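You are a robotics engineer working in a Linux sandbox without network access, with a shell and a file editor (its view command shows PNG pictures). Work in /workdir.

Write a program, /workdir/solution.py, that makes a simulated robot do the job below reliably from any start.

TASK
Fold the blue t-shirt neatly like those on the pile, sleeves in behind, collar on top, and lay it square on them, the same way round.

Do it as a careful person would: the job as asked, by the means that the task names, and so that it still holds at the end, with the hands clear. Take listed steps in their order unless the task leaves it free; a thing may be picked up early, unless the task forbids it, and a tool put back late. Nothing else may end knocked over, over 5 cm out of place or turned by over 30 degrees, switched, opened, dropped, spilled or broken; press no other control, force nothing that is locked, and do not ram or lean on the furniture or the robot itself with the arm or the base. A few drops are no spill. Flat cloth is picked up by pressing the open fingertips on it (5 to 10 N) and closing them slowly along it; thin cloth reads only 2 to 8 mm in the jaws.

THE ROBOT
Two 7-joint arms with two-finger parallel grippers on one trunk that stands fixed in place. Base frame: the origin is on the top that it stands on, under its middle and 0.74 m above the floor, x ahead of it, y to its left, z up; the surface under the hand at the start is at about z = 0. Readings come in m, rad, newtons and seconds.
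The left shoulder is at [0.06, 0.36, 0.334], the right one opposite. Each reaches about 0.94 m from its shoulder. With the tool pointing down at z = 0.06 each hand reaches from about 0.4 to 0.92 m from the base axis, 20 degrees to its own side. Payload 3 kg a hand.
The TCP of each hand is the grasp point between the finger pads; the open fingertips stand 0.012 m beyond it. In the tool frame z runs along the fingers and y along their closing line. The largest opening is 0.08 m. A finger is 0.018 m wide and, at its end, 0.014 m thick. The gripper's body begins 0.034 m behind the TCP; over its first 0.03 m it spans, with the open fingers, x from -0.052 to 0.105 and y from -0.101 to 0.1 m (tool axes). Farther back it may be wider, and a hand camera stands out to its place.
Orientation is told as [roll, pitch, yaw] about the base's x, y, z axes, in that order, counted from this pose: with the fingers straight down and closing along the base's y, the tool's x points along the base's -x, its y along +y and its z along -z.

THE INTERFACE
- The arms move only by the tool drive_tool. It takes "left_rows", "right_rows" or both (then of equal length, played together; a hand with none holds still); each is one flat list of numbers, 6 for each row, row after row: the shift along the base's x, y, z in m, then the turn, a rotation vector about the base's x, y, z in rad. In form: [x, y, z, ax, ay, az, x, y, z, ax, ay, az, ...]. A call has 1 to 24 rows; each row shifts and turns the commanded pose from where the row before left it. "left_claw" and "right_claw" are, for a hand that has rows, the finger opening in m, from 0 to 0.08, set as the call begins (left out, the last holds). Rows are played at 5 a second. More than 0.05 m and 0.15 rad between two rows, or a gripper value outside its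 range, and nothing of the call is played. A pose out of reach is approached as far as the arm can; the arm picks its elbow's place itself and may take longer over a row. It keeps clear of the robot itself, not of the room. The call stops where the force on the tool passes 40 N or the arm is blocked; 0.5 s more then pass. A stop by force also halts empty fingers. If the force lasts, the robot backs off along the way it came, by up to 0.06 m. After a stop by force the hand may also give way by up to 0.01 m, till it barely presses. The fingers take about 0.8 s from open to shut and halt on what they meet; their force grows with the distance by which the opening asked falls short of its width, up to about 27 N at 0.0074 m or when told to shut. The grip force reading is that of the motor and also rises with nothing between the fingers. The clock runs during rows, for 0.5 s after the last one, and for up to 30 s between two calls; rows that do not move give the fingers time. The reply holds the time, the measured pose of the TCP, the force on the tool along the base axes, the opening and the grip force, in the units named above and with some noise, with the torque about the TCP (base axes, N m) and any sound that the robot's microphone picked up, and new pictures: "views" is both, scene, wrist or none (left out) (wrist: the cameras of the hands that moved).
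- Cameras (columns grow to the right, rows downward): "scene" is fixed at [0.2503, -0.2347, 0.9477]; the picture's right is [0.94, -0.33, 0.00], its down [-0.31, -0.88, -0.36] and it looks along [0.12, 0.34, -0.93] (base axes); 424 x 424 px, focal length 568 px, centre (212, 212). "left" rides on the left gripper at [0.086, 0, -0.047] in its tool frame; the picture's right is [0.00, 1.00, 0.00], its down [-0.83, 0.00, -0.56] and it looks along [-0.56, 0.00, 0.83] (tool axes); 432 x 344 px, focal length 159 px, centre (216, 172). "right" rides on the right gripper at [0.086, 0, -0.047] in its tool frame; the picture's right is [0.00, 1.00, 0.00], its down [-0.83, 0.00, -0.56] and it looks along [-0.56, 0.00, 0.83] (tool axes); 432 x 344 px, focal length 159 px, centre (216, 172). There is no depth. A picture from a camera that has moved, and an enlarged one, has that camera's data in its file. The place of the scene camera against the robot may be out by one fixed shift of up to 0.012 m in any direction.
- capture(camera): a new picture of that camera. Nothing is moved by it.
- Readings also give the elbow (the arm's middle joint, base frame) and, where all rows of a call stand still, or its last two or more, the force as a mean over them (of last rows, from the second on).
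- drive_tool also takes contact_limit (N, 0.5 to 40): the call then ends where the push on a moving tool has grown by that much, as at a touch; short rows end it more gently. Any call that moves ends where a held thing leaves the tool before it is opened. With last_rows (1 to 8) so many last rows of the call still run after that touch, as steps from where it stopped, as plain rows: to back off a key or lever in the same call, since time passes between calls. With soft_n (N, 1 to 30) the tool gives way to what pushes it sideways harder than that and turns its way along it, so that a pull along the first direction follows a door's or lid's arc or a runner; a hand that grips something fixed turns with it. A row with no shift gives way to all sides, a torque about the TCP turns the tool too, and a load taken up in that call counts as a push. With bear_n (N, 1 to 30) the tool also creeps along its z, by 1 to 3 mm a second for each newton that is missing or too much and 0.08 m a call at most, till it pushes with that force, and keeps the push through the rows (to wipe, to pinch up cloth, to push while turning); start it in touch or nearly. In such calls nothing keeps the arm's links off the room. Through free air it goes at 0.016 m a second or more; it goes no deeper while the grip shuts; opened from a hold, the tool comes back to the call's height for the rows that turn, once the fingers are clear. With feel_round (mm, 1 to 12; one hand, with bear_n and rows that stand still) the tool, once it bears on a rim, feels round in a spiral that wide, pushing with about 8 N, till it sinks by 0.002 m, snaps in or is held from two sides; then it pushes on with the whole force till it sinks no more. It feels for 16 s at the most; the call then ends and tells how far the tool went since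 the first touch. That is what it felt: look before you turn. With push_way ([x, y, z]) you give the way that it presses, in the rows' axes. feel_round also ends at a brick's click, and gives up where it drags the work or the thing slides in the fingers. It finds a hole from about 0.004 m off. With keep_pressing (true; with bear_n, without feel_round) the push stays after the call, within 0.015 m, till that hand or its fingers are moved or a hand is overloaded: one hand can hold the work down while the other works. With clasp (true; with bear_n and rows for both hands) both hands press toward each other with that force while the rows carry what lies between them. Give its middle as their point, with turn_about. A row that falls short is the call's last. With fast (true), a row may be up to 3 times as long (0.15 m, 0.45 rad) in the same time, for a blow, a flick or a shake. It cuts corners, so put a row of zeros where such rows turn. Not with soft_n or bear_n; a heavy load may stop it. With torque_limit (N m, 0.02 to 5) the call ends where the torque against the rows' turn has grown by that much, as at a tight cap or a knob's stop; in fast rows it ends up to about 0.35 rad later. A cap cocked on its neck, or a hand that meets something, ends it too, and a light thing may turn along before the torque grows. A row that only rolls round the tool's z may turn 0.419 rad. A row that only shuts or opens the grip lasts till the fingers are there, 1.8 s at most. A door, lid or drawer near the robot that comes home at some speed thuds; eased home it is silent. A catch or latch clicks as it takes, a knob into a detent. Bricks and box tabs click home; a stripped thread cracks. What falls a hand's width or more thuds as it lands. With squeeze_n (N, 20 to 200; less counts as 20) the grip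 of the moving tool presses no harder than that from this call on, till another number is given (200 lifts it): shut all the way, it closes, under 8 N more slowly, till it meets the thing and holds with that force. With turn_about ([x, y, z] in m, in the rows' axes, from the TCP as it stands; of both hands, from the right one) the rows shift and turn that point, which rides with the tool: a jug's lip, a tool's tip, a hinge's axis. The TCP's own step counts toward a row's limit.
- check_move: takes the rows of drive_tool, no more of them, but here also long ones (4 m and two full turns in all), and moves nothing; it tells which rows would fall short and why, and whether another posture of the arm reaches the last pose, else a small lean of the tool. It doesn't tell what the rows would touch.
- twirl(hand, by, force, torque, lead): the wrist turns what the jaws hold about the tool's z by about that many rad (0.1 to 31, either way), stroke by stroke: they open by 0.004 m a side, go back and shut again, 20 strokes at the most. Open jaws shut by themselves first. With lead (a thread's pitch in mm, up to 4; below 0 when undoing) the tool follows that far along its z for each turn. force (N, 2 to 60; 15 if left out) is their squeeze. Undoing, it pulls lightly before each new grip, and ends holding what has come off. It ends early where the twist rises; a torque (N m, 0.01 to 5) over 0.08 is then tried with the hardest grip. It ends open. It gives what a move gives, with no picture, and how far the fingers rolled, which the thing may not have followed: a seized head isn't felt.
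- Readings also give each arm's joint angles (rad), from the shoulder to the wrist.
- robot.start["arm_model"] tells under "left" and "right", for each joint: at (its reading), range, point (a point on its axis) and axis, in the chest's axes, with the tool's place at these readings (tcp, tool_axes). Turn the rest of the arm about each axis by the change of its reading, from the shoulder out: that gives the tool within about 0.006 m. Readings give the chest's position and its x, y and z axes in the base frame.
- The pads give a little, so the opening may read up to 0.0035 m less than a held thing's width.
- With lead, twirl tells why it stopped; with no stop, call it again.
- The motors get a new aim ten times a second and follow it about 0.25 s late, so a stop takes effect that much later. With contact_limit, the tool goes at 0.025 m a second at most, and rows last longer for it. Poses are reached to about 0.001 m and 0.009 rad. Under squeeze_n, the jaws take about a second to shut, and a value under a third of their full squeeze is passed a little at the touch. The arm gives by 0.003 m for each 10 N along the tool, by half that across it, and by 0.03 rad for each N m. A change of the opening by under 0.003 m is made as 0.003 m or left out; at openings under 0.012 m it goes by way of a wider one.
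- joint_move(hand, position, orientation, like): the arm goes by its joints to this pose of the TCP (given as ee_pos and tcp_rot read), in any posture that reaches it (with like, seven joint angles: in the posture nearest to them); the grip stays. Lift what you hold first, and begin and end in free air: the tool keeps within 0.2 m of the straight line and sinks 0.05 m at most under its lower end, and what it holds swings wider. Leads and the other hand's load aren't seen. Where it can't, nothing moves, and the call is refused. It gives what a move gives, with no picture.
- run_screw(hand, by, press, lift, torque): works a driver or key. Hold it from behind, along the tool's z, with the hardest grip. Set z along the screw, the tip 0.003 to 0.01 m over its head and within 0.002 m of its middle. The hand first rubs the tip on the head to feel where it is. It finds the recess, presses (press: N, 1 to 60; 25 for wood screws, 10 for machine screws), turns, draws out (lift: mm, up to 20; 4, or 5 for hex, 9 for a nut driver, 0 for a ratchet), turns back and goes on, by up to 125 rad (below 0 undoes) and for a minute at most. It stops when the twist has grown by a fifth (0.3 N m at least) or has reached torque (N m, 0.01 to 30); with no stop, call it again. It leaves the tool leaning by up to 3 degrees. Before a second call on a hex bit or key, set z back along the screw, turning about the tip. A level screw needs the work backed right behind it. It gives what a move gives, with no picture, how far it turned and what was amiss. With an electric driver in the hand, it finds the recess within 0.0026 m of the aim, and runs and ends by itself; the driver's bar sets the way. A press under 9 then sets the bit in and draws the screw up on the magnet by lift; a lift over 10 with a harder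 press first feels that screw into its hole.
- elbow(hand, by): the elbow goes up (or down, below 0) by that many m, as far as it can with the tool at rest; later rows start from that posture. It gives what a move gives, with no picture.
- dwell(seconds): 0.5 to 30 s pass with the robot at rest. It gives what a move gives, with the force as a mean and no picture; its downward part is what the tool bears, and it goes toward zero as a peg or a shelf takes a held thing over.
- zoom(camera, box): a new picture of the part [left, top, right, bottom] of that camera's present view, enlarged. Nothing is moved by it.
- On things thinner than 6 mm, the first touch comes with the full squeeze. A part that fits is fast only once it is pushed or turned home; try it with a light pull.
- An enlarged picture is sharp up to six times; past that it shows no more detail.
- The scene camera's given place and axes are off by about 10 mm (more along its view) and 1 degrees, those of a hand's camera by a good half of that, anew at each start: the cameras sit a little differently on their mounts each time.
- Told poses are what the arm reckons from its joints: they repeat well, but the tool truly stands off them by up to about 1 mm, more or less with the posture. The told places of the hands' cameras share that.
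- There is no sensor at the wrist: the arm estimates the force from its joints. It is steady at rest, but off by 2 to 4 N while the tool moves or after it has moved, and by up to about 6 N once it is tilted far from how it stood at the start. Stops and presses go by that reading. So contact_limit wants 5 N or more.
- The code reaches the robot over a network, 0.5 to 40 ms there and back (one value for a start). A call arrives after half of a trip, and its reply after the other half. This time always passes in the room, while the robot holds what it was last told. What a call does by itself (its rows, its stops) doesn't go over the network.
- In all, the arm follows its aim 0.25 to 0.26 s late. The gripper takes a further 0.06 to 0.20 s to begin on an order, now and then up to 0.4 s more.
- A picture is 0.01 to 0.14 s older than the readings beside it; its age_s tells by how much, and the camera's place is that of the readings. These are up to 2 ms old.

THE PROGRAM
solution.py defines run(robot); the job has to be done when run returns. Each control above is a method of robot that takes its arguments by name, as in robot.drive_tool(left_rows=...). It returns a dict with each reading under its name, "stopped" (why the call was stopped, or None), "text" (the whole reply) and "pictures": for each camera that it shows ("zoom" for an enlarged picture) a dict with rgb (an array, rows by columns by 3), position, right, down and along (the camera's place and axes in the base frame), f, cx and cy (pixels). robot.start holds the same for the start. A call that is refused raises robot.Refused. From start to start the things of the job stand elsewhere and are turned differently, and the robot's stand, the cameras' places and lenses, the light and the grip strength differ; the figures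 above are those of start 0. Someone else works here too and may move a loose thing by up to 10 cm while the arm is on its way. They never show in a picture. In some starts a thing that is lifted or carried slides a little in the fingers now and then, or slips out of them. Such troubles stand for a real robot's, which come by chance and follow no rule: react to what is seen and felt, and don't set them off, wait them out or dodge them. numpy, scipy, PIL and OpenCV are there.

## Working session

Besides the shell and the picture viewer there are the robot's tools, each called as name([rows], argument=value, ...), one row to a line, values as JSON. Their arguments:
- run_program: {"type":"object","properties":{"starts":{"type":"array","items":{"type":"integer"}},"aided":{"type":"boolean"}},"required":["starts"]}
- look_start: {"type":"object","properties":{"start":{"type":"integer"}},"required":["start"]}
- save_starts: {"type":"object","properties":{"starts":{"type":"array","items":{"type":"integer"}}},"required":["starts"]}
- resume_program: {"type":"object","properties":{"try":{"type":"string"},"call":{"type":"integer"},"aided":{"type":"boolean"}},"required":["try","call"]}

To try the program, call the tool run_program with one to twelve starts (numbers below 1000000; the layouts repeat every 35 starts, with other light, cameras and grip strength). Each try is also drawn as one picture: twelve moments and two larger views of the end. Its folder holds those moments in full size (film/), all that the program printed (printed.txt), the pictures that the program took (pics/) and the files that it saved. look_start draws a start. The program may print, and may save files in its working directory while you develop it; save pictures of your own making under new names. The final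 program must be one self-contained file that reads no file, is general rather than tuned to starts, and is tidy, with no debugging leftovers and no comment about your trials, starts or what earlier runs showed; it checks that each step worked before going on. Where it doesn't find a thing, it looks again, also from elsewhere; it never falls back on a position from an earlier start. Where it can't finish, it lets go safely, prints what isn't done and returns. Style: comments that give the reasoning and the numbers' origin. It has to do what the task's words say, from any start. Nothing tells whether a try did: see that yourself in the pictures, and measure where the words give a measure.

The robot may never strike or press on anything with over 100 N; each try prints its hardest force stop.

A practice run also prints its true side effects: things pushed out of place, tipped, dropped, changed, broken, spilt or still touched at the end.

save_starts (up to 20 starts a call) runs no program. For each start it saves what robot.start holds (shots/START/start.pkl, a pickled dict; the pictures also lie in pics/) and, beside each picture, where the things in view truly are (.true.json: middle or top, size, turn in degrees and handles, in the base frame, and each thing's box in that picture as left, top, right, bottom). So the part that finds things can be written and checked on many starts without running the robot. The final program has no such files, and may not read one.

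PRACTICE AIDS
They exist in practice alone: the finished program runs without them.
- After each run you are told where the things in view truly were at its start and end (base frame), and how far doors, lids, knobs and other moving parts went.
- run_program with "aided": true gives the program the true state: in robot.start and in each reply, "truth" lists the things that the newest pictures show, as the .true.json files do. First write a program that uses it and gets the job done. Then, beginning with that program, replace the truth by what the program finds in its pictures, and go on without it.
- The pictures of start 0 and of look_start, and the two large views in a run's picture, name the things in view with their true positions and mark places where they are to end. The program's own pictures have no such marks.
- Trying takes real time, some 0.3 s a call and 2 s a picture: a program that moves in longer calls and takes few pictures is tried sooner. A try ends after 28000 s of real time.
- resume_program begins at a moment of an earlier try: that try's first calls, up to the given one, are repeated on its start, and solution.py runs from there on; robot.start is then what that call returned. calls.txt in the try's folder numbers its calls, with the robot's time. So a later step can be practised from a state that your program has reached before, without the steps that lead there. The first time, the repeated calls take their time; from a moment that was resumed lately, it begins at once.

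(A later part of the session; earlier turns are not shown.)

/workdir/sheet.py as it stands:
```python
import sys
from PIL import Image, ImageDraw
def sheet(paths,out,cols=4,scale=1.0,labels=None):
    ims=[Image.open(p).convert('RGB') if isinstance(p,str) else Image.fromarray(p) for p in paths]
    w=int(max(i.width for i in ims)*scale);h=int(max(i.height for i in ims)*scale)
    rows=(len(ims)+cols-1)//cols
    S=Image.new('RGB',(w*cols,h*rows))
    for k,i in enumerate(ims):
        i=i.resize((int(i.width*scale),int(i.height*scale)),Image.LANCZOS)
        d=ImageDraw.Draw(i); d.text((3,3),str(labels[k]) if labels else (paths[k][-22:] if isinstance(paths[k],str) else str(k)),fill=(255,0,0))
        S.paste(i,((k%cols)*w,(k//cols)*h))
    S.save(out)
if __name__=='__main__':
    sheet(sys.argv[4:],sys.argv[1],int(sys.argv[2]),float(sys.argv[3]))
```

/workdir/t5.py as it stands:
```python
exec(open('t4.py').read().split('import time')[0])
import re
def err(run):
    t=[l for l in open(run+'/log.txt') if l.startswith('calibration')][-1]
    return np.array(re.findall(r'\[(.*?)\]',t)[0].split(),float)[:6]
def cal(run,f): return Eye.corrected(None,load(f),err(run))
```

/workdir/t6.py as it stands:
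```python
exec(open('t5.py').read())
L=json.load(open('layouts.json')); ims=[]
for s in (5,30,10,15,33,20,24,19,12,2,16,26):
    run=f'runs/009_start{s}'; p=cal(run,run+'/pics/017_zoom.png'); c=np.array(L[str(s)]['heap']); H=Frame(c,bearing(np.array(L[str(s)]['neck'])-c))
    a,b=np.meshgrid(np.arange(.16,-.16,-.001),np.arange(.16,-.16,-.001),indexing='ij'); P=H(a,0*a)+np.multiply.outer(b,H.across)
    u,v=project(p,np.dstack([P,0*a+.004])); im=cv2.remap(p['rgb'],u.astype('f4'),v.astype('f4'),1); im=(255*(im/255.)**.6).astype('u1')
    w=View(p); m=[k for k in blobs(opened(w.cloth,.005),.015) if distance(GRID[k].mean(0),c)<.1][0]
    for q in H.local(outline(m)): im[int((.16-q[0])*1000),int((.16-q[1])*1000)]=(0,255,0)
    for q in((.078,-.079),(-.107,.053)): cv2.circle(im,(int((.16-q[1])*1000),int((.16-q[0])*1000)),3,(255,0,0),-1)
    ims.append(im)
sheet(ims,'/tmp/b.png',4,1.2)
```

View /tmp/a.png

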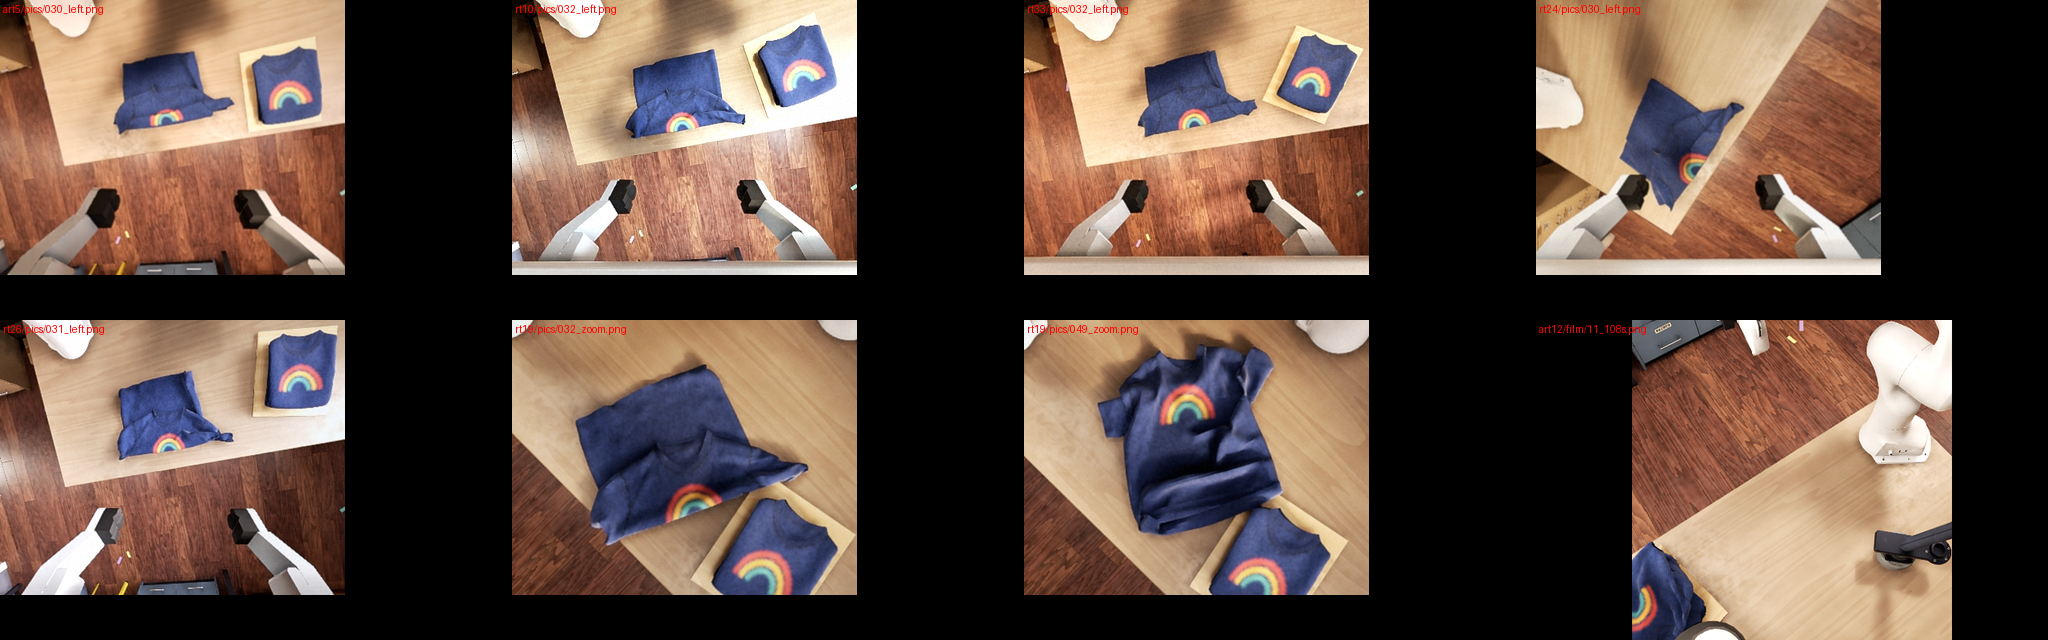

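View /tmp/b.png

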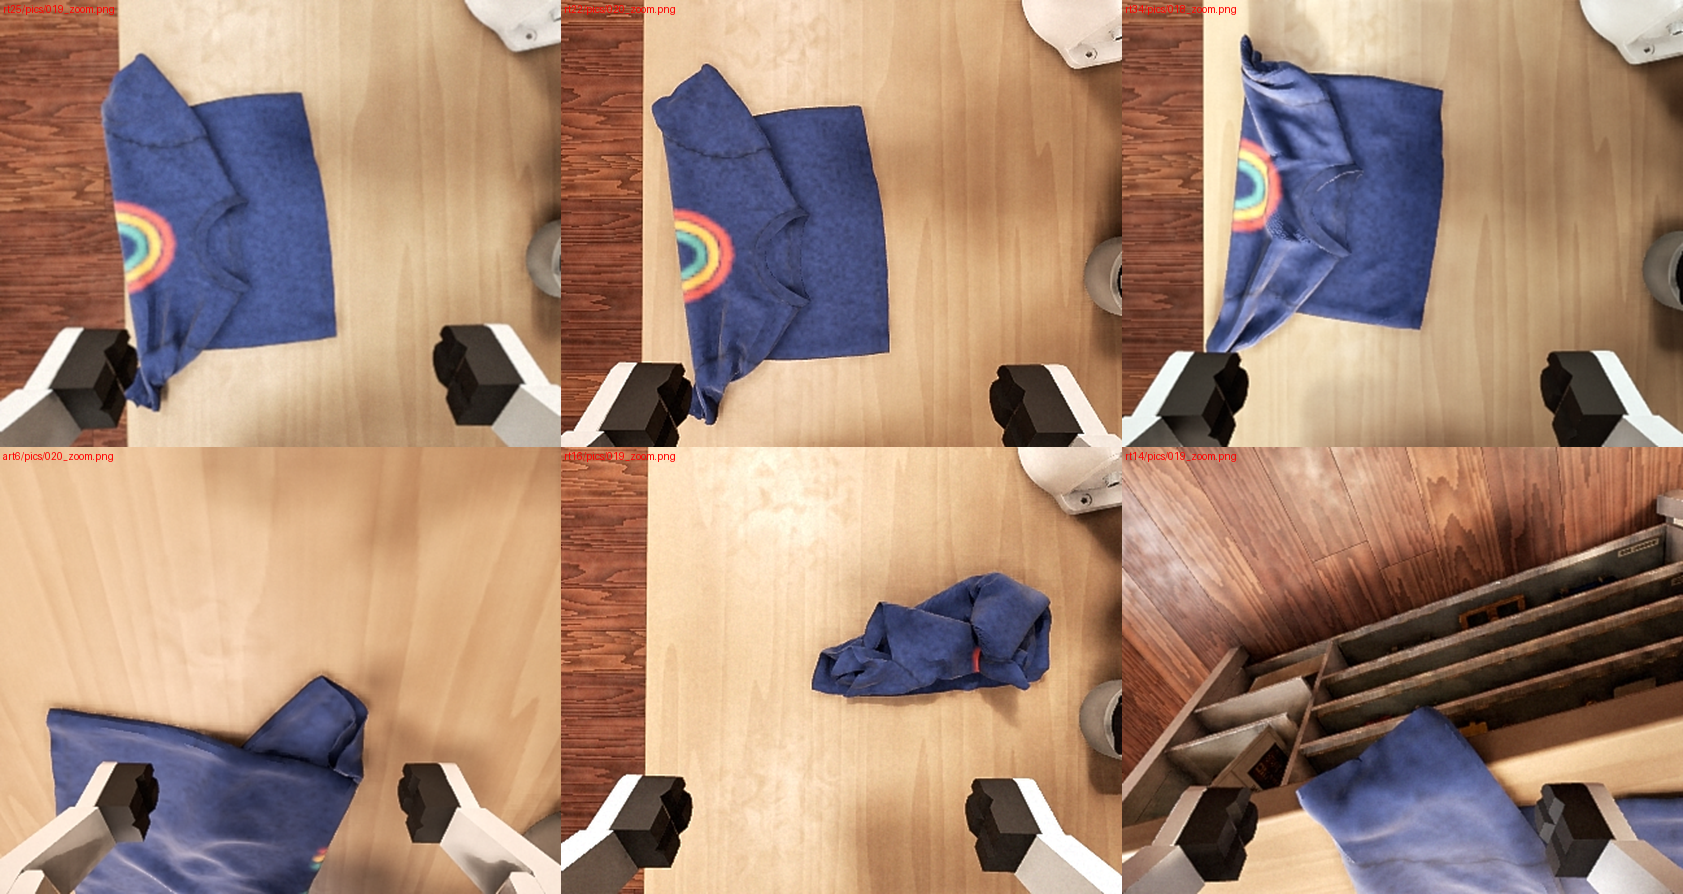

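```bash
cd /workdir; sed -i "s#run+'/pics/017_zoom.png'#sorted(glob.glob(run+'/pics/*zoom.png'))[5]#" t6.py; python3 t6.py; cat src/exp2.py | head -40; python3 sheet.py /tmp/a.png 4 0.9 runs/009_start12/pics/04[12]_*.png runs/009_start19/pics/04[0-4]_[lr]*.png
```

```text
def shirt(robot):
    return [t for t in robot.start['truth'] if t['name']=='blue t-shirt'][0]
def run(robot):
    g=Rig(robot); S=int(os.getcwd().split('start')[-1])
    t=shirt(robot); c=np.array(t['centre']); n=np.array(t['neck'])
    u=(n-c)[:2]; u/=np.linalg.norm(u); v=np.array([-u[1],u[0]]); a=np.arctan2(u[1],u[0])%(2*np.pi)-np.pi
    H=lambda x,y,z=0:np.r_[c[:2]+u*x+v*y,z]
    # left point, right point, slow, lay direction (deg), 
    V={25:((0.076,-0.077),(-0.105,0.055),True,0),
       22:((0.076,-0.077),(-0.105,0.055),False,0),
       34:((0.08,-0.07),(-0.09,0.062),False,0),
       6:((0.08,-0.08),(-0.11,0.05),False,180),
       16:((0.076,-0.077),(-0.095,0.055),False,-70),
       14:((0.076,-0.077),(-0.1,0.06),False,70)}[S]
    A,B=H(*V[0]),H(*V[1]); Z=np.array([0,0,1.])
    g.move(left=[([0.3,0.25,0.3],rot(a/2))],right=[([0.5,-0.25,0.3],rot(1.5))],claw={'left':0.05,'right':0.05},step=0.12,turn=0.4)
    g.move(left=[(A+Z*0.17,rot(a)),(A+Z*0.05,None)],right=[(B+Z*0.17,rot(a+np.pi)),(B+Z*0.05,None)],step=0.09,turn=0.4,tag='over')
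    g.move(left=(A+Z*0.015,None),right=(B+Z*0.015,None),step=0.02,tag='down')
    if V[2]: g.still(HANDS,1,{h:0 for h in HANDS},'shut',bear_n=6)
    else: g.still(HANDS,1,{h:0 for h in HANDS},'shut')
    d=np.radians(V[3]); f=np.array([np.cos(d),np.sin(d),0]); 
    d2=0 if V[3]==180 else d
    w=np.array([-np.sin(d2),np.cos(d2),0])
    mid=np.array([0.36,-0.06,0]); start=mid-f*0.19; end=mid+f*0.19
    if V[3]==180: start,end=np.array([0.68,0,0]),np.array([0.28,0,0])
    m0=(A+B)/2; e=(A-B)/np.linalg.norm(A-B)
    top=m0*0.5+start*0.5
    g.move(left=[(m0+e*0.13+Z*0.25,None),(top+w*0.19+Z*0.52,rot(d2-np.pi/2))],right=[(m0-e*0.13+Z*0.25,None),(top-w*0.19+Z*0.52,rot(d2+np.pi/2))],step=0.06,turn=0.3,tag='lift')
    g.cap('scene'); g.cap('left'); g.cap('right')
    half=0.19
    for k in range(3):
        F0=(np.array(g.r['left_ft_force'])-g.r['right_ft_force'])@w/2
        half+=0.015
        g.move(left=(top+w*half+Z*0.52,None),right=(top-w*half+Z*0.52,None),tag='spread %.3f'%half)
        F=(np.array(g.r['left_ft_force'])-g.r['right_ft_force'])@w/2
        print('tension',F0,F)
        if F<-4: break
    g.cap('scene')
    path=[start+Z*0.42,start+f*0.1+Z*0.28,end-f*0.1+Z*0.1,end+Z*0.025]
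    g.move(left=[(p+w*half,None) for p in path],right=[(p-w*half,None) for p in path],tag='lay')
```

View /tmp/b.png

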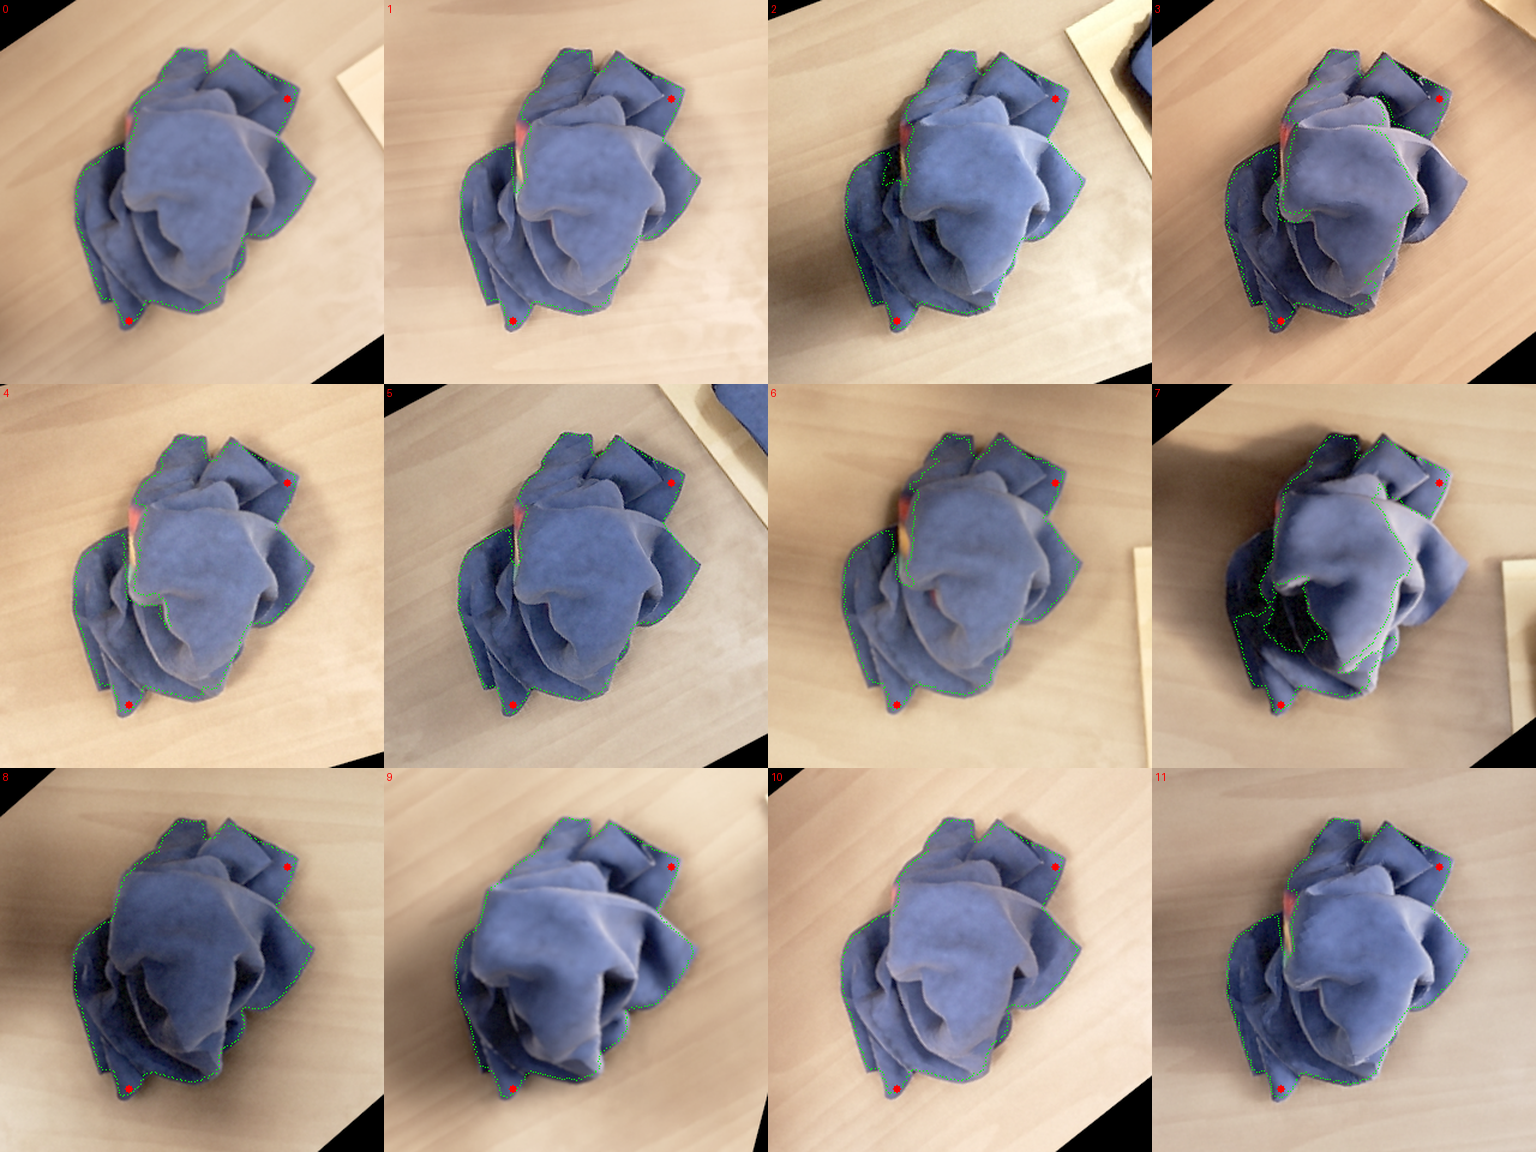

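View /tmp/a.png

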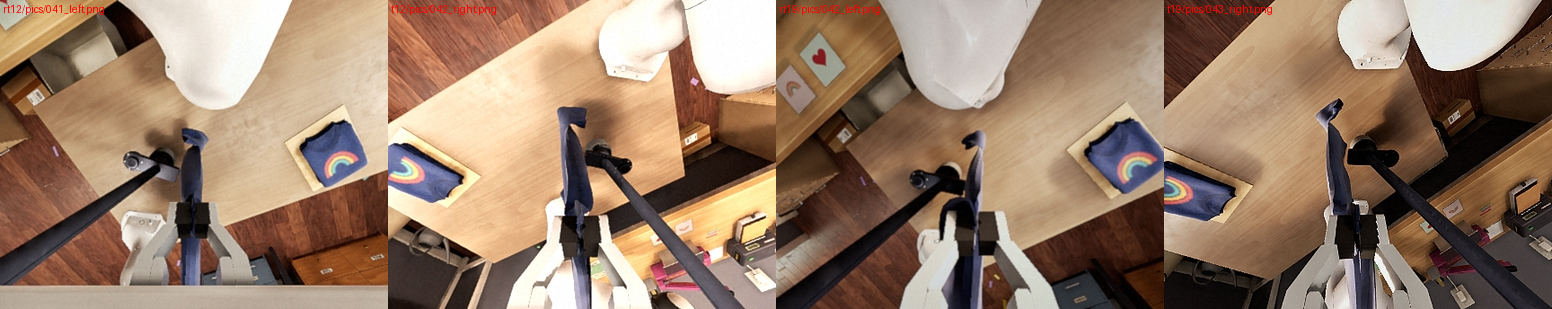

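```bash
cd /workdir; ls; wc -l src/*.py
```

```text
build.sh
dev.py
layouts.json
mock.py
ortho0.py
pics
runs
sheet.py
shots
solution.py
src
start0
t1.py
t2.py
t3.py
t4.py
t5.py
t6.py
   74 src/a_head.py
  118 src/b_arms.py
   59 src/base.py
  181 src/c_vision.py
   87 src/d_plan.py
  201 src/e_job.py
   30 src/exp1.py
   43 src/exp2.py
   68 src/exp3.py
   18 src/exp4.py
   29 src/x5.py
    9 src/z_dev.py
  917 total
```

```bash
cd /workdir; cat src/a_head.py src/b_arms.py
```

```text
"""Fold a crumpled t-shirt and lay it on the pile of folded ones."""
import cv2
import numpy as np
from scipy import ndimage
from scipy.optimize import least_squares
from scipy.spatial.transform import Rotation

HANDS = ("left", "right")
SIDE = {"left": 1.0, "right": -1.0}
OTHER = {"left": "right", "right": "left"}
UP = np.array([0.0, 0.0, 1.0])
QUARTER = np.pi / 2

# The robot, from its description.
SHOULDER = {"left": np.array([0.06, 0.36]), "right": np.array([0.06, -0.36])}
MAST = np.array([0.01, 0.0])          # foot of the camera mast between the arms
CAMERA_AT = np.array([0.086, 0.0, -0.047])
CAMERA_AXES = np.array([[0.0, 1.0, 0.0], [-0.827, 0.0, -0.562], [-0.562, 0.0, 0.827]]).T
TOOL_DOWN = np.diag([-1.0, 1.0, -1.0])   # the tool's axes at roll = pitch = yaw = 0

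# The garment, measured in pictures of it lying flat (m). "Along" counts from the hem.
LENGTH = 0.44
HALF_WIDTH = 0.163
PILE_SIZE = np.array([0.229, 0.189])  # a folded shirt, along and across
PILE_TOP = 0.048
FOLD = 0.092                          # the side folds, from the middle line


class Trouble(Exception):
    """A step did not come out as meant."""


def unit(v):
    return v / np.linalg.norm(v)


def heading(angle):
    return np.array([np.cos(angle), np.sin(angle)])


def bearing(v):
    return np.arctan2(v[1], v[0])


def left_of(v):
    return np.array([-v[1], v[0]])


def wrap(angle):
    return (angle + np.pi) % (2 * np.pi) - np.pi


def at(xy, z):
    return np.array([xy[0], xy[1], z])


class Frame:
    """A place and a direction on the table; frame(a, b) lies a along it and b to its left."""

    def __init__(self, origin, angle):
        self.origin, self.angle = np.asarray(origin, float), float(angle)
        self.along = heading(angle)
        self.across = left_of(self.along)

    def __call__(self, a, b=0.0):
        return self.origin + np.multiply.outer(a, self.along) + np.multiply.outer(b, self.across)

    def local(self, xy):
        return (np.asarray(xy)[..., :2] - self.origin) @ np.stack([self.along, self.across], 1)

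    def __repr__(self):
        return f"({self.origin[0]:.3f}, {self.origin[1]:.3f}) at {np.degrees(self.angle):.0f} deg"


# ---------------------------------------------------------------- arms

def lean(hand, position):
    """The tilt (a level rotation vector) that keeps a place in reach: the wrist gives way outward
    close to its own shoulder and to the mast, and stays behind at full stretch."""
    xy, z = position[:2], position[2]
    radius = np.linalg.norm(xy - SHOULDER[hand])
    nearest = np.interp(z, [0.03, 0.13], [0.20, 0.31])
    farthest = 0.07 + np.sqrt(0.70 ** 2 - min(abs(z - 0.124), 0.6) ** 2)
    outward = max(nearest - radius, 0) / 0.24 - max(radius - farthest, 0) / 0.19
    off_mast = max(np.interp(z, [0.03, 0.13], [0.12, 0.22]) - np.linalg.norm(xy - MAST), 0) / 0.24
    wrist = outward * unit(xy - SHOULDER[hand]) + off_mast * unit(xy - MAST)
    return left_of(wrist) * 0.75 / max(np.linalg.norm(wrist), 0.75)


def way(position, yaw=None, tilt=(0.0, 0.0)):
    """A waypoint: the TCP's place, its yaw (None keeps it) and a tilt on top of the lean."""
    return np.r_[position, np.nan if yaw is None else yaw, tilt]


def turned_by(yaw, tilt):
    return Rotation.from_rotvec(np.r_[tilt, 0.0]) * Rotation.from_rotvec(yaw * UP)


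def orientation(hand, waypoint):
    return turned_by(waypoint[3], waypoint[4:] + lean(hand, waypoint[:3]))


def wrist_yaw(hand, xy, yaw):
    """The same yaw, give or take whole turns, nearest to the middle of the last joint's range."""
    middle = bearing(xy - SHOULDER[hand]) - SIDE[hand] * np.pi / 4
    return middle + wrap(yaw - middle)


def yaws_for(places, pair=None):
    """Yaws that turn the hands' cameras away from each other; the jaws then close across the pair."""
    pair = bearing(places["left"] - places["right"]) if pair is None else pair
    return {hand: wrist_yaw(hand, places[hand], pair + np.pi * (hand == "left")) for hand in HANDS}


class Arms:
    """Moves through waypoints, and the readings after the last move."""

    def __init__(self, robot):
        self.robot = robot
        self.yaw = {hand: robot.start[hand + "_tcp_rot"][2] for hand in HANDS}
        self.read(robot.start)

    def read(self, reply):
        self.position = {hand: np.array(reply[hand + "_ee_pos"]) for hand in HANDS}
        self.rotation = {hand: Rotation.from_euler("xyz", reply[hand + "_tcp_rot"]) for hand in HANDS}
        self.force = {hand: np.array(reply[hand + "_ft_force"]) for hand in HANDS}
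        self.opening = {hand: reply[hand + "_opening"] for hand in HANDS}
        for hand in HANDS:
            _, _, z, w = self.rotation[hand].as_quat()
            self.yaw[hand] += wrap(2 * np.arctan2(z, w) - self.yaw[hand])

    def here(self, hand):
        tilt = (self.rotation[hand] * Rotation.from_rotvec(-self.yaw[hand] * UP)).as_rotvec()[:2]
        return way(self.position[hand], self.yaw[hand], tilt - lean(hand, self.position[hand]))

    def rows(self, paths, step):
        """Rows through the waypoints; the hands pass their waypoints together."""
        last = {hand: self.here(hand) for hand in paths}
        turned = dict(self.rotation)
        rows = {hand: [] for hand in paths}
        for k in range(max(map(len, paths.values()))):
            goal = {hand: path[min(k, len(path) - 1)] for hand, path in paths.items()}
            goal = {hand: np.where(np.isnan(goal[hand]), last[hand], goal[hand]) for hand in paths}
            # A row may turn three radians for each metre that it may shift; up to 0.45 rad in fast rows.
            count = max(max(np.linalg.norm((goal[hand] - last[hand])[:3]) / step,
                            np.linalg.norm((goal[hand] - last[hand])[3:]) / min(6 * step, 0.33)) for hand in paths)
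            count = max(int(np.ceil(count - 0.01)), 1)
            for hand in paths:
                for point in np.linspace(last[hand], goal[hand], count + 1)[1:]:
                    rotation = orientation(hand, point)
                    turn = (rotation * turned[hand].inv()).as_rotvec()
                    turn *= 0.44 / max(np.linalg.norm(turn), 0.44)
                    rows[hand].append(np.r_[(goal[hand] - last[hand])[:3] / count, turn])
                    turned[hand] = Rotation.from_rotvec(turn) * turned[hand]
            last = goal
        return {hand: np.array(rows[hand]) for hand in paths}, last

    def drive(self, rows, claw=None):
        for first in range(0, len(next(iter(rows.values()))), 24):
            part = {hand: rows[hand][first:first + 24] for hand in rows}
            order = {hand + "_rows": part[hand].ravel().tolist() for hand in rows}
            if claw is not None:
                order.update({hand + "_claw": claw for hand in rows})
            if any((np.linalg.norm(p.reshape(-1, 2, 3), axis=2) > [0.0499, 0.149]).any() for p in part.values()):
                order["fast"] = True
            reply = self.robot.drive_tool(**order)
            self.read(reply)
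            log_move(self, reply)
            if reply["stopped"]:
                raise Trouble(reply["stopped"])

    def go(self, paths, step=0.045, claw=None, within=0.012):
        """Moves the hands through their waypoints, by `step` metres a row at the most."""
        rows, goal = self.rows(paths, step)
        self.drive(rows, claw)
        for hand in paths:
            if np.linalg.norm(self.position[hand] - goal[hand][:3]) > within:
                raise Trouble(f"the {hand} hand fell short of {goal[hand][:3].round(2)}")

    def reaches(self, hand, waypoint):
        turn = (orientation(hand, waypoint) * self.rotation[hand].inv()).as_rotvec()
        row = np.r_[waypoint[:3] - self.position[hand], turn]
        return "fall short" not in self.robot.check_move(**{hand + "_rows": row.tolist()})["text"]

    def set_jaws(self, opening, hands=HANDS):
        self.drive({hand: np.zeros((1, 6)) for hand in hands}, opening)

    def holds(self, hand):
        """Empty jaws read 0; a single layer of this cloth reads about a millimetre."""
        return 0.0006 < self.opening[hand] < 0.03
```

```bash
cd /workdir; cat src/c_vision.py src/d_plan.py
```

```text
# ---------------------------------------------------------------- pictures

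CELL = 0.002                          # side of a cell of the table's map (m)
GRID = np.stack(np.meshgrid(np.arange(-0.1, 0.95, CELL), np.arange(-0.8, 0.8, CELL), indexing="ij"), -1)


def project(picture, points):
    rays = points - picture["position"]
    depth = np.maximum(rays @ picture["along"], 1e-6)
    return (picture["cx"] + picture["f"] * (rays @ picture["right"]) / depth - 0.5,
            picture["cy"] + picture["f"] * (rays @ picture["down"]) / depth - 0.5)


def cell_of(xy):
    return (np.asarray(xy) - GRID[0, 0]) / CELL


def sample(layer, xy):
    """The values of a map at places on the table."""
    return ndimage.map_coordinates(layer.astype(np.float32), np.moveaxis(cell_of(xy), -1, 0), order=1, mode="nearest")


def disc(radius):
    n = 2 * int(round(radius / CELL)) + 1
    return cv2.getStructuringElement(cv2.MORPH_ELLIPSE, (n, n))


def opened(mask, radius):
    return cv2.morphologyEx(mask.astype(np.uint8), cv2.MORPH_OPEN, disc(radius)) > 0


def grown(mask, radius):
    return cv2.dilate(mask.astype(np.uint8), disc(radius)) > 0


def blobs(mask, least_area):
    """The connected parts of a mask, the largest first."""
    labels, count = ndimage.label(mask)
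    areas = np.bincount(labels.ravel(), minlength=count + 1) * CELL ** 2
    return [labels == k for k in np.argsort(-areas) if k and areas[k] >= least_area]


def area(mask):
    return mask.sum() * CELL ** 2


def outline(mask):
    """A blob's border as points on the table, anticlockwise, a cell or so apart."""
    contours, _ = cv2.findContours(mask.astype(np.uint8), cv2.RETR_EXTERNAL, cv2.CHAIN_APPROX_NONE)
    points = GRID[0, 0] + max(contours, key=len)[:, 0, ::-1] * CELL
    return points if cv2.contourArea(points.astype(np.float32), oriented=True) > 0 else points[::-1]


class View:
    """A picture laid onto the level plane at height z, and what its colours show."""

    def __init__(self, picture, z=0.004):
        self.picture = picture
        u, v = project(picture, np.dstack([GRID, np.full(GRID.shape[:2], z)]))
        rows, columns = picture["rgb"].shape[:2]
        self.seen = (u >= 0) & (u <= columns - 1) & (v >= 0) & (v <= rows - 1)
        self.rgb = cv2.remap(picture["rgb"].astype(np.float32), u.astype(np.float32), v.astype(np.float32),
                             cv2.INTER_LINEAR, borderMode=cv2.BORDER_REPLICATE)
        r, g, b = np.moveaxis(cv2.GaussianBlur(self.rgb, (0, 0), 0.7), -1, 0)
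        # Wood and floor are redder than blue even in shadow, and the robot is grey. Against
        # the bright wood the blue wins only a little inside a blurred edge, which is fine.
        self.blue = self.seen & (b - r > 0.05 * (b + r) + 2) & (b >= g)
        self.blue &= (np.linalg.norm(GRID - MAST, axis=-1) > 0.075) & (GRID[..., 0] > 0.02)
        self.cloth = ndimage.binary_fill_holes(opened(self.blue, 0.003))
        # The print's red and yellow arcs are what is warm within the blue.
        self.arcs = self.cloth & (r - b > 0.15 * (r + b))


class Table:
    """The table's far and right edges: the lines where the bright wood ends."""

    def __init__(self, view):
        bright = np.log(cv2.GaussianBlur(view.rgb[..., 1], (0, 0), 1.5) + 10)

        def step(normal, distances, stretch):
            """How much brighter it is just inside than just outside of each line."""
            points = distances[:, None, None] * normal + stretch[None, :, None] * left_of(normal)
            rise = sample(bright, points - 0.008 * normal) - sample(bright, points + 0.008 * normal)
            return (np.clip(rise, -0.5, 0.5) * sample(view.seen, points)).mean(1)

        distances, stretch = np.arange(0.3, 0.85, 0.004), np.arange(-0.35, 0.55, 0.01)
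        angles = np.radians(np.arange(-70, 70.1, 1.0))
        steps = np.array([step(heading(a), distances, stretch) for a in angles])
        steps = ndimage.uniform_filter1d(steps, 3, axis=1)
        i, j = np.unravel_index(steps.argmax(), steps.shape)
        self.sure = steps[i, j] > 0.15
        self.out, self.far = heading(angles[i]), distances[j]
        sides = step(-left_of(self.out), distances, np.arange(self.far - 0.25, self.far, 0.01))
        self.right = distances[sides.argmax()] if sides.max() > 0.2 else distances[-1]

    def beyond(self, xy):
        """How far a place lies off the table (below 0: on it)."""
        xy = np.asarray(xy)
        return np.maximum(xy @ self.out - self.far, -xy @ left_of(self.out) - self.right)


def rectangle(mask):
    """The smallest rectangle round a blob: a frame in its middle along its longer side, and its size."""
    middle, size, degrees = cv2.minAreaRect(outline(mask).astype(np.float32))
    longer = int(size[1] > size[0])
    return Frame(middle, np.radians(degrees) + longer * QUARTER), np.array([size[longer], size[1 - longer]]) + CELL


def find_pile(view, table):
    """The folded shirts: a frame in their middle that points from the collar to the fold, and their mask.

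    They are the blue rectangle with the whole print on it; the print lies toward the fold."""
    best = None
    for blob in blobs(opened(view.cloth & (table.beyond(GRID) < 0.04), 0.012), 0.025):
        frame, size = rectangle(blob)
        arc = blob & view.arcs
        misfit = np.abs(size - PILE_SIZE).max()
        if misfit < 0.04 and area(blob) > 0.8 * size.prod() and area(arc) > 0.001:
            if frame.local(GRID[arc].mean(0))[0] < 0:
                frame = Frame(frame.origin, wrap(frame.angle + np.pi))
            if best is None or misfit < best[0]:
                best = (misfit, frame, blob)
    return best[1:] if best else (None, None)


class Eye:
    """The left hand's camera, looking straight down. Its told place and axes are some 5 mm and half
    a degree out, which would miss a corner; a few views of one landmark measure that error."""

    def __init__(self, arms):
        self.arms = arms
        self.error = np.zeros(6)      # a turn and a shift in the camera's own axes

    @staticmethod
    def over(xy, height, yaw=0.0):
        """The waypoint that puts the camera there. It looks 34 degrees off the fingers, so the tool pitches by as much."""
        tilt = np.arcsin(-CAMERA_AXES[0, 2]) * left_of(heading(yaw))
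        position = at(xy, height) - turned_by(yaw, tilt).apply(TOOL_DOWN @ CAMERA_AT)
        return way(position, yaw, tilt - lean("left", position))

    def corrected(self, picture, error):
        axes = np.stack([picture[key] for key in ("right", "down", "along")], 1)
        true_axes = axes @ Rotation.from_rotvec(error[:3]).as_matrix()
        return dict(picture, position=picture["position"] + axes @ error[3:],
                    right=true_axes[:, 0], down=true_axes[:, 1], along=true_axes[:, 2])

    def picture(self, hand="left", region=None):
        """A picture, enlarged on the points of `region` if these are given."""
        robot = self.arms.robot
        picture = robot.capture(camera=hand)["pictures"][hand] if region is None else None
        if region is not None:
            lens = robot.start["pictures"][hand]
            tool = self.arms.rotation[hand].as_matrix() @ TOOL_DOWN
            axes = tool @ CAMERA_AXES
            u, v = project(dict(lens, position=self.arms.position[hand] + tool @ CAMERA_AT,
                                right=axes[:, 0], down=axes[:, 1], along=axes[:, 2]), region)
            rows, columns = lens["rgb"].shape[:2]
            box = np.clip([u.min(), v.min(), u.max(), v.max()], [0, 0, 40, 40], [columns - 40, rows - 40, columns, rows])
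            picture = robot.zoom(camera=hand, box=[int(b) for b in box])["pictures"]["zoom"]
        picture = {key: np.asarray(value) if isinstance(value, list) else value for key, value in picture.items()}
        return self.corrected(picture, self.error) if hand == "left" else picture

    def calibrate(self, sightings):
        """Sightings are pairs of a picture and the place where it shows the same point of the pile's top."""
        pixels = [project(picture, at(xy, PILE_TOP)) for picture, xy in sightings]

        def misfit(x):
            seen = [np.subtract(project(self.corrected(picture, x[:6]), at(x[6:], PILE_TOP)), pixel) / picture["f"]
                    for (picture, _), pixel in zip(sightings, pixels)]
            # A sighting is good to 0.001 rad; the mount to 0.01 rad and 0.005 m.
            return np.r_[np.ravel(seen) / 0.001, x[:3] / 0.01, x[3:6] / 0.005]

        fit = least_squares(misfit, np.r_[np.zeros(6), np.median([xy for _, xy in sightings], 0)], loss="soft_l1", x_scale=0.01)
        self.error = fit.x[:6]
        log("calibration", fit.x.round(4), fit.fun.round(1))


def square(xy, half, z=0.0):
    return np.array([at(xy + half * np.array([i, j]), z) for i in (-1, 1) for j in (-1, 1)])


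# ---------------------------------------------------------------- where to work

def excess(v):
    """The cost of overstepping a limit by v metres, with a mild wish for 5 cm to spare."""
    return np.maximum(v, 0) ** 2 + 0.02 * np.maximum(v + 0.05, 0) ** 2


def distance(xy, place):
    return np.linalg.norm(xy - place, axis=-1)


class Room:
    """The free part of the table, and the search for a place on it for each step."""

    ORIGINS = np.stack(np.meshgrid(np.arange(0.13, 0.5, 0.01), np.arange(-0.3, 0.15, 0.01)), -1).reshape(-1, 2)

    def __init__(self, table, pile):
        self.table, self.pile = table, pile

    def off_pile(self, xy):
        """How far a place is from the pile (below 0: on it)."""
        out = np.abs(self.pile.local(xy)) - PILE_SIZE / 2
        return np.linalg.norm(np.maximum(out, 0), axis=-1) + np.minimum(out.max(-1), 0)

    def cloth(self, xy):
        """The cost of cloth lying there. The board under the pile shows 2 cm all round."""
        cost = excess(self.table.beyond(xy) + 0.005) + excess(0.025 - self.off_pile(xy))
        return cost + excess(0.11 - distance(xy, MAST)) + sum(excess(0.11 - distance(xy, s)) for s in SHOULDER.values())

    def patch(self, frame, start, end, half):
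        """The mean cost of a rectangle of cloth."""
        return np.mean([self.cloth(frame(a, b)) for a in np.linspace(start, end, 4) for b in np.linspace(-half, half, 4)], 0)

    def hand(self, hand, xy, nearest=0.17):
        """The cost of a hand passing there; it can lean to come that near to its shoulder."""
        radius = distance(xy, SHOULDER[hand])
        across = np.minimum(0.2 - xy[..., 0], -SIDE[hand] * xy[..., 1])     # the forearm must clear the mast
        return 3 * (excess(nearest - radius) + excess(radius - 0.76) + excess(0.18 - distance(xy, MAST))
                    + excess(0.3 - distance(xy, SHOULDER[OTHER[hand]])) + excess(across))

    def pinch(self, hand, xy):
        return self.hand(hand, xy, 0.215) + 3 * (excess(self.table.beyond(xy) + 0.04) + excess(0.07 - self.off_pile(xy)))

    def best(self, cost, angles, liked):
        """The frame with the least cost. `cost` gets a frame that stands for all origins at once."""
        found = []
        for angle in np.radians(angles):
            costs = cost(Frame(self.ORIGINS, angle)) + 3e-4 * (angle - np.radians(liked)) ** 2
            found.append((costs.min(), Frame(self.ORIGINS[costs.argmin()], angle)))
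        return min(found, key=lambda pair: pair[0])

    def for_spreading(self):
        """The middle of the hem, pointing the way that the hands go on laying."""
        def cost(f):
            total = 4 * self.patch(f, 0.0, 0.12, 0.17) + 2 * self.patch(f, 0.12, 0.27, 0.2)
            for hand, s in SIDE.items():
                total += self.pinch(hand, f(0.0, s * 0.16))
                total += self.hand(hand, f(-0.03, s * 0.217)) + self.hand(hand, f(0.25, s * 0.217))
            return total
        return self.best(cost, range(-30, 31, 5), 0)[1]

    def for_laying_flat(self):
        """The top of the collar, pointing to the hem, and how long the shirt may lie."""
        def cost(f, length):
            total = self.pinch("right", f(0.05, -FOLD)) + self.pinch("left", f(length - 0.02, -FOLD))
            total += 2 * self.cloth(f(length, -HALF_WIDTH)) + 0.1 * (LENGTH - length) ** 2
            total += 6 * self.patch(f, 0.0, length, HALF_WIDTH)
            for hand, s in SIDE.items():
                total += self.hand(hand, f(0.0, s * 0.152)) + self.hand(hand, f(length, s * 0.152))
                total += 0.5 * self.cloth(f(0.15, s * 0.22))
            return total
        found = [self.best(lambda f: cost(f, length), range(-10, 61, 5), 0) + (length,)
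                 for length in (LENGTH, 0.37, 0.33, 0.29)]
        return min(found, key=lambda triple: triple[0])[1:]

    def for_strip(self):
        """The middle of the shirt with its sides folded in, pointing from the collar to the hem."""
        def cost(f):
            total = self.pinch("left", f(0.0, 0.07)) + self.pinch("right", f(0.0, -0.07))
            total += 40 * self.patch(f, -0.225, 0.225, 0.1)
            for hand, s in SIDE.items():
                total += self.hand(hand, f(s * 0.2, 0.135)) + self.hand(hand, f(s * 0.2, -FOLD), 0.21)
                total += excess(0.06 - self.off_pile(f(s * 0.2, -FOLD)))
            return total
        return self.best(cost, range(0, 96, 5), 20)[1]
```

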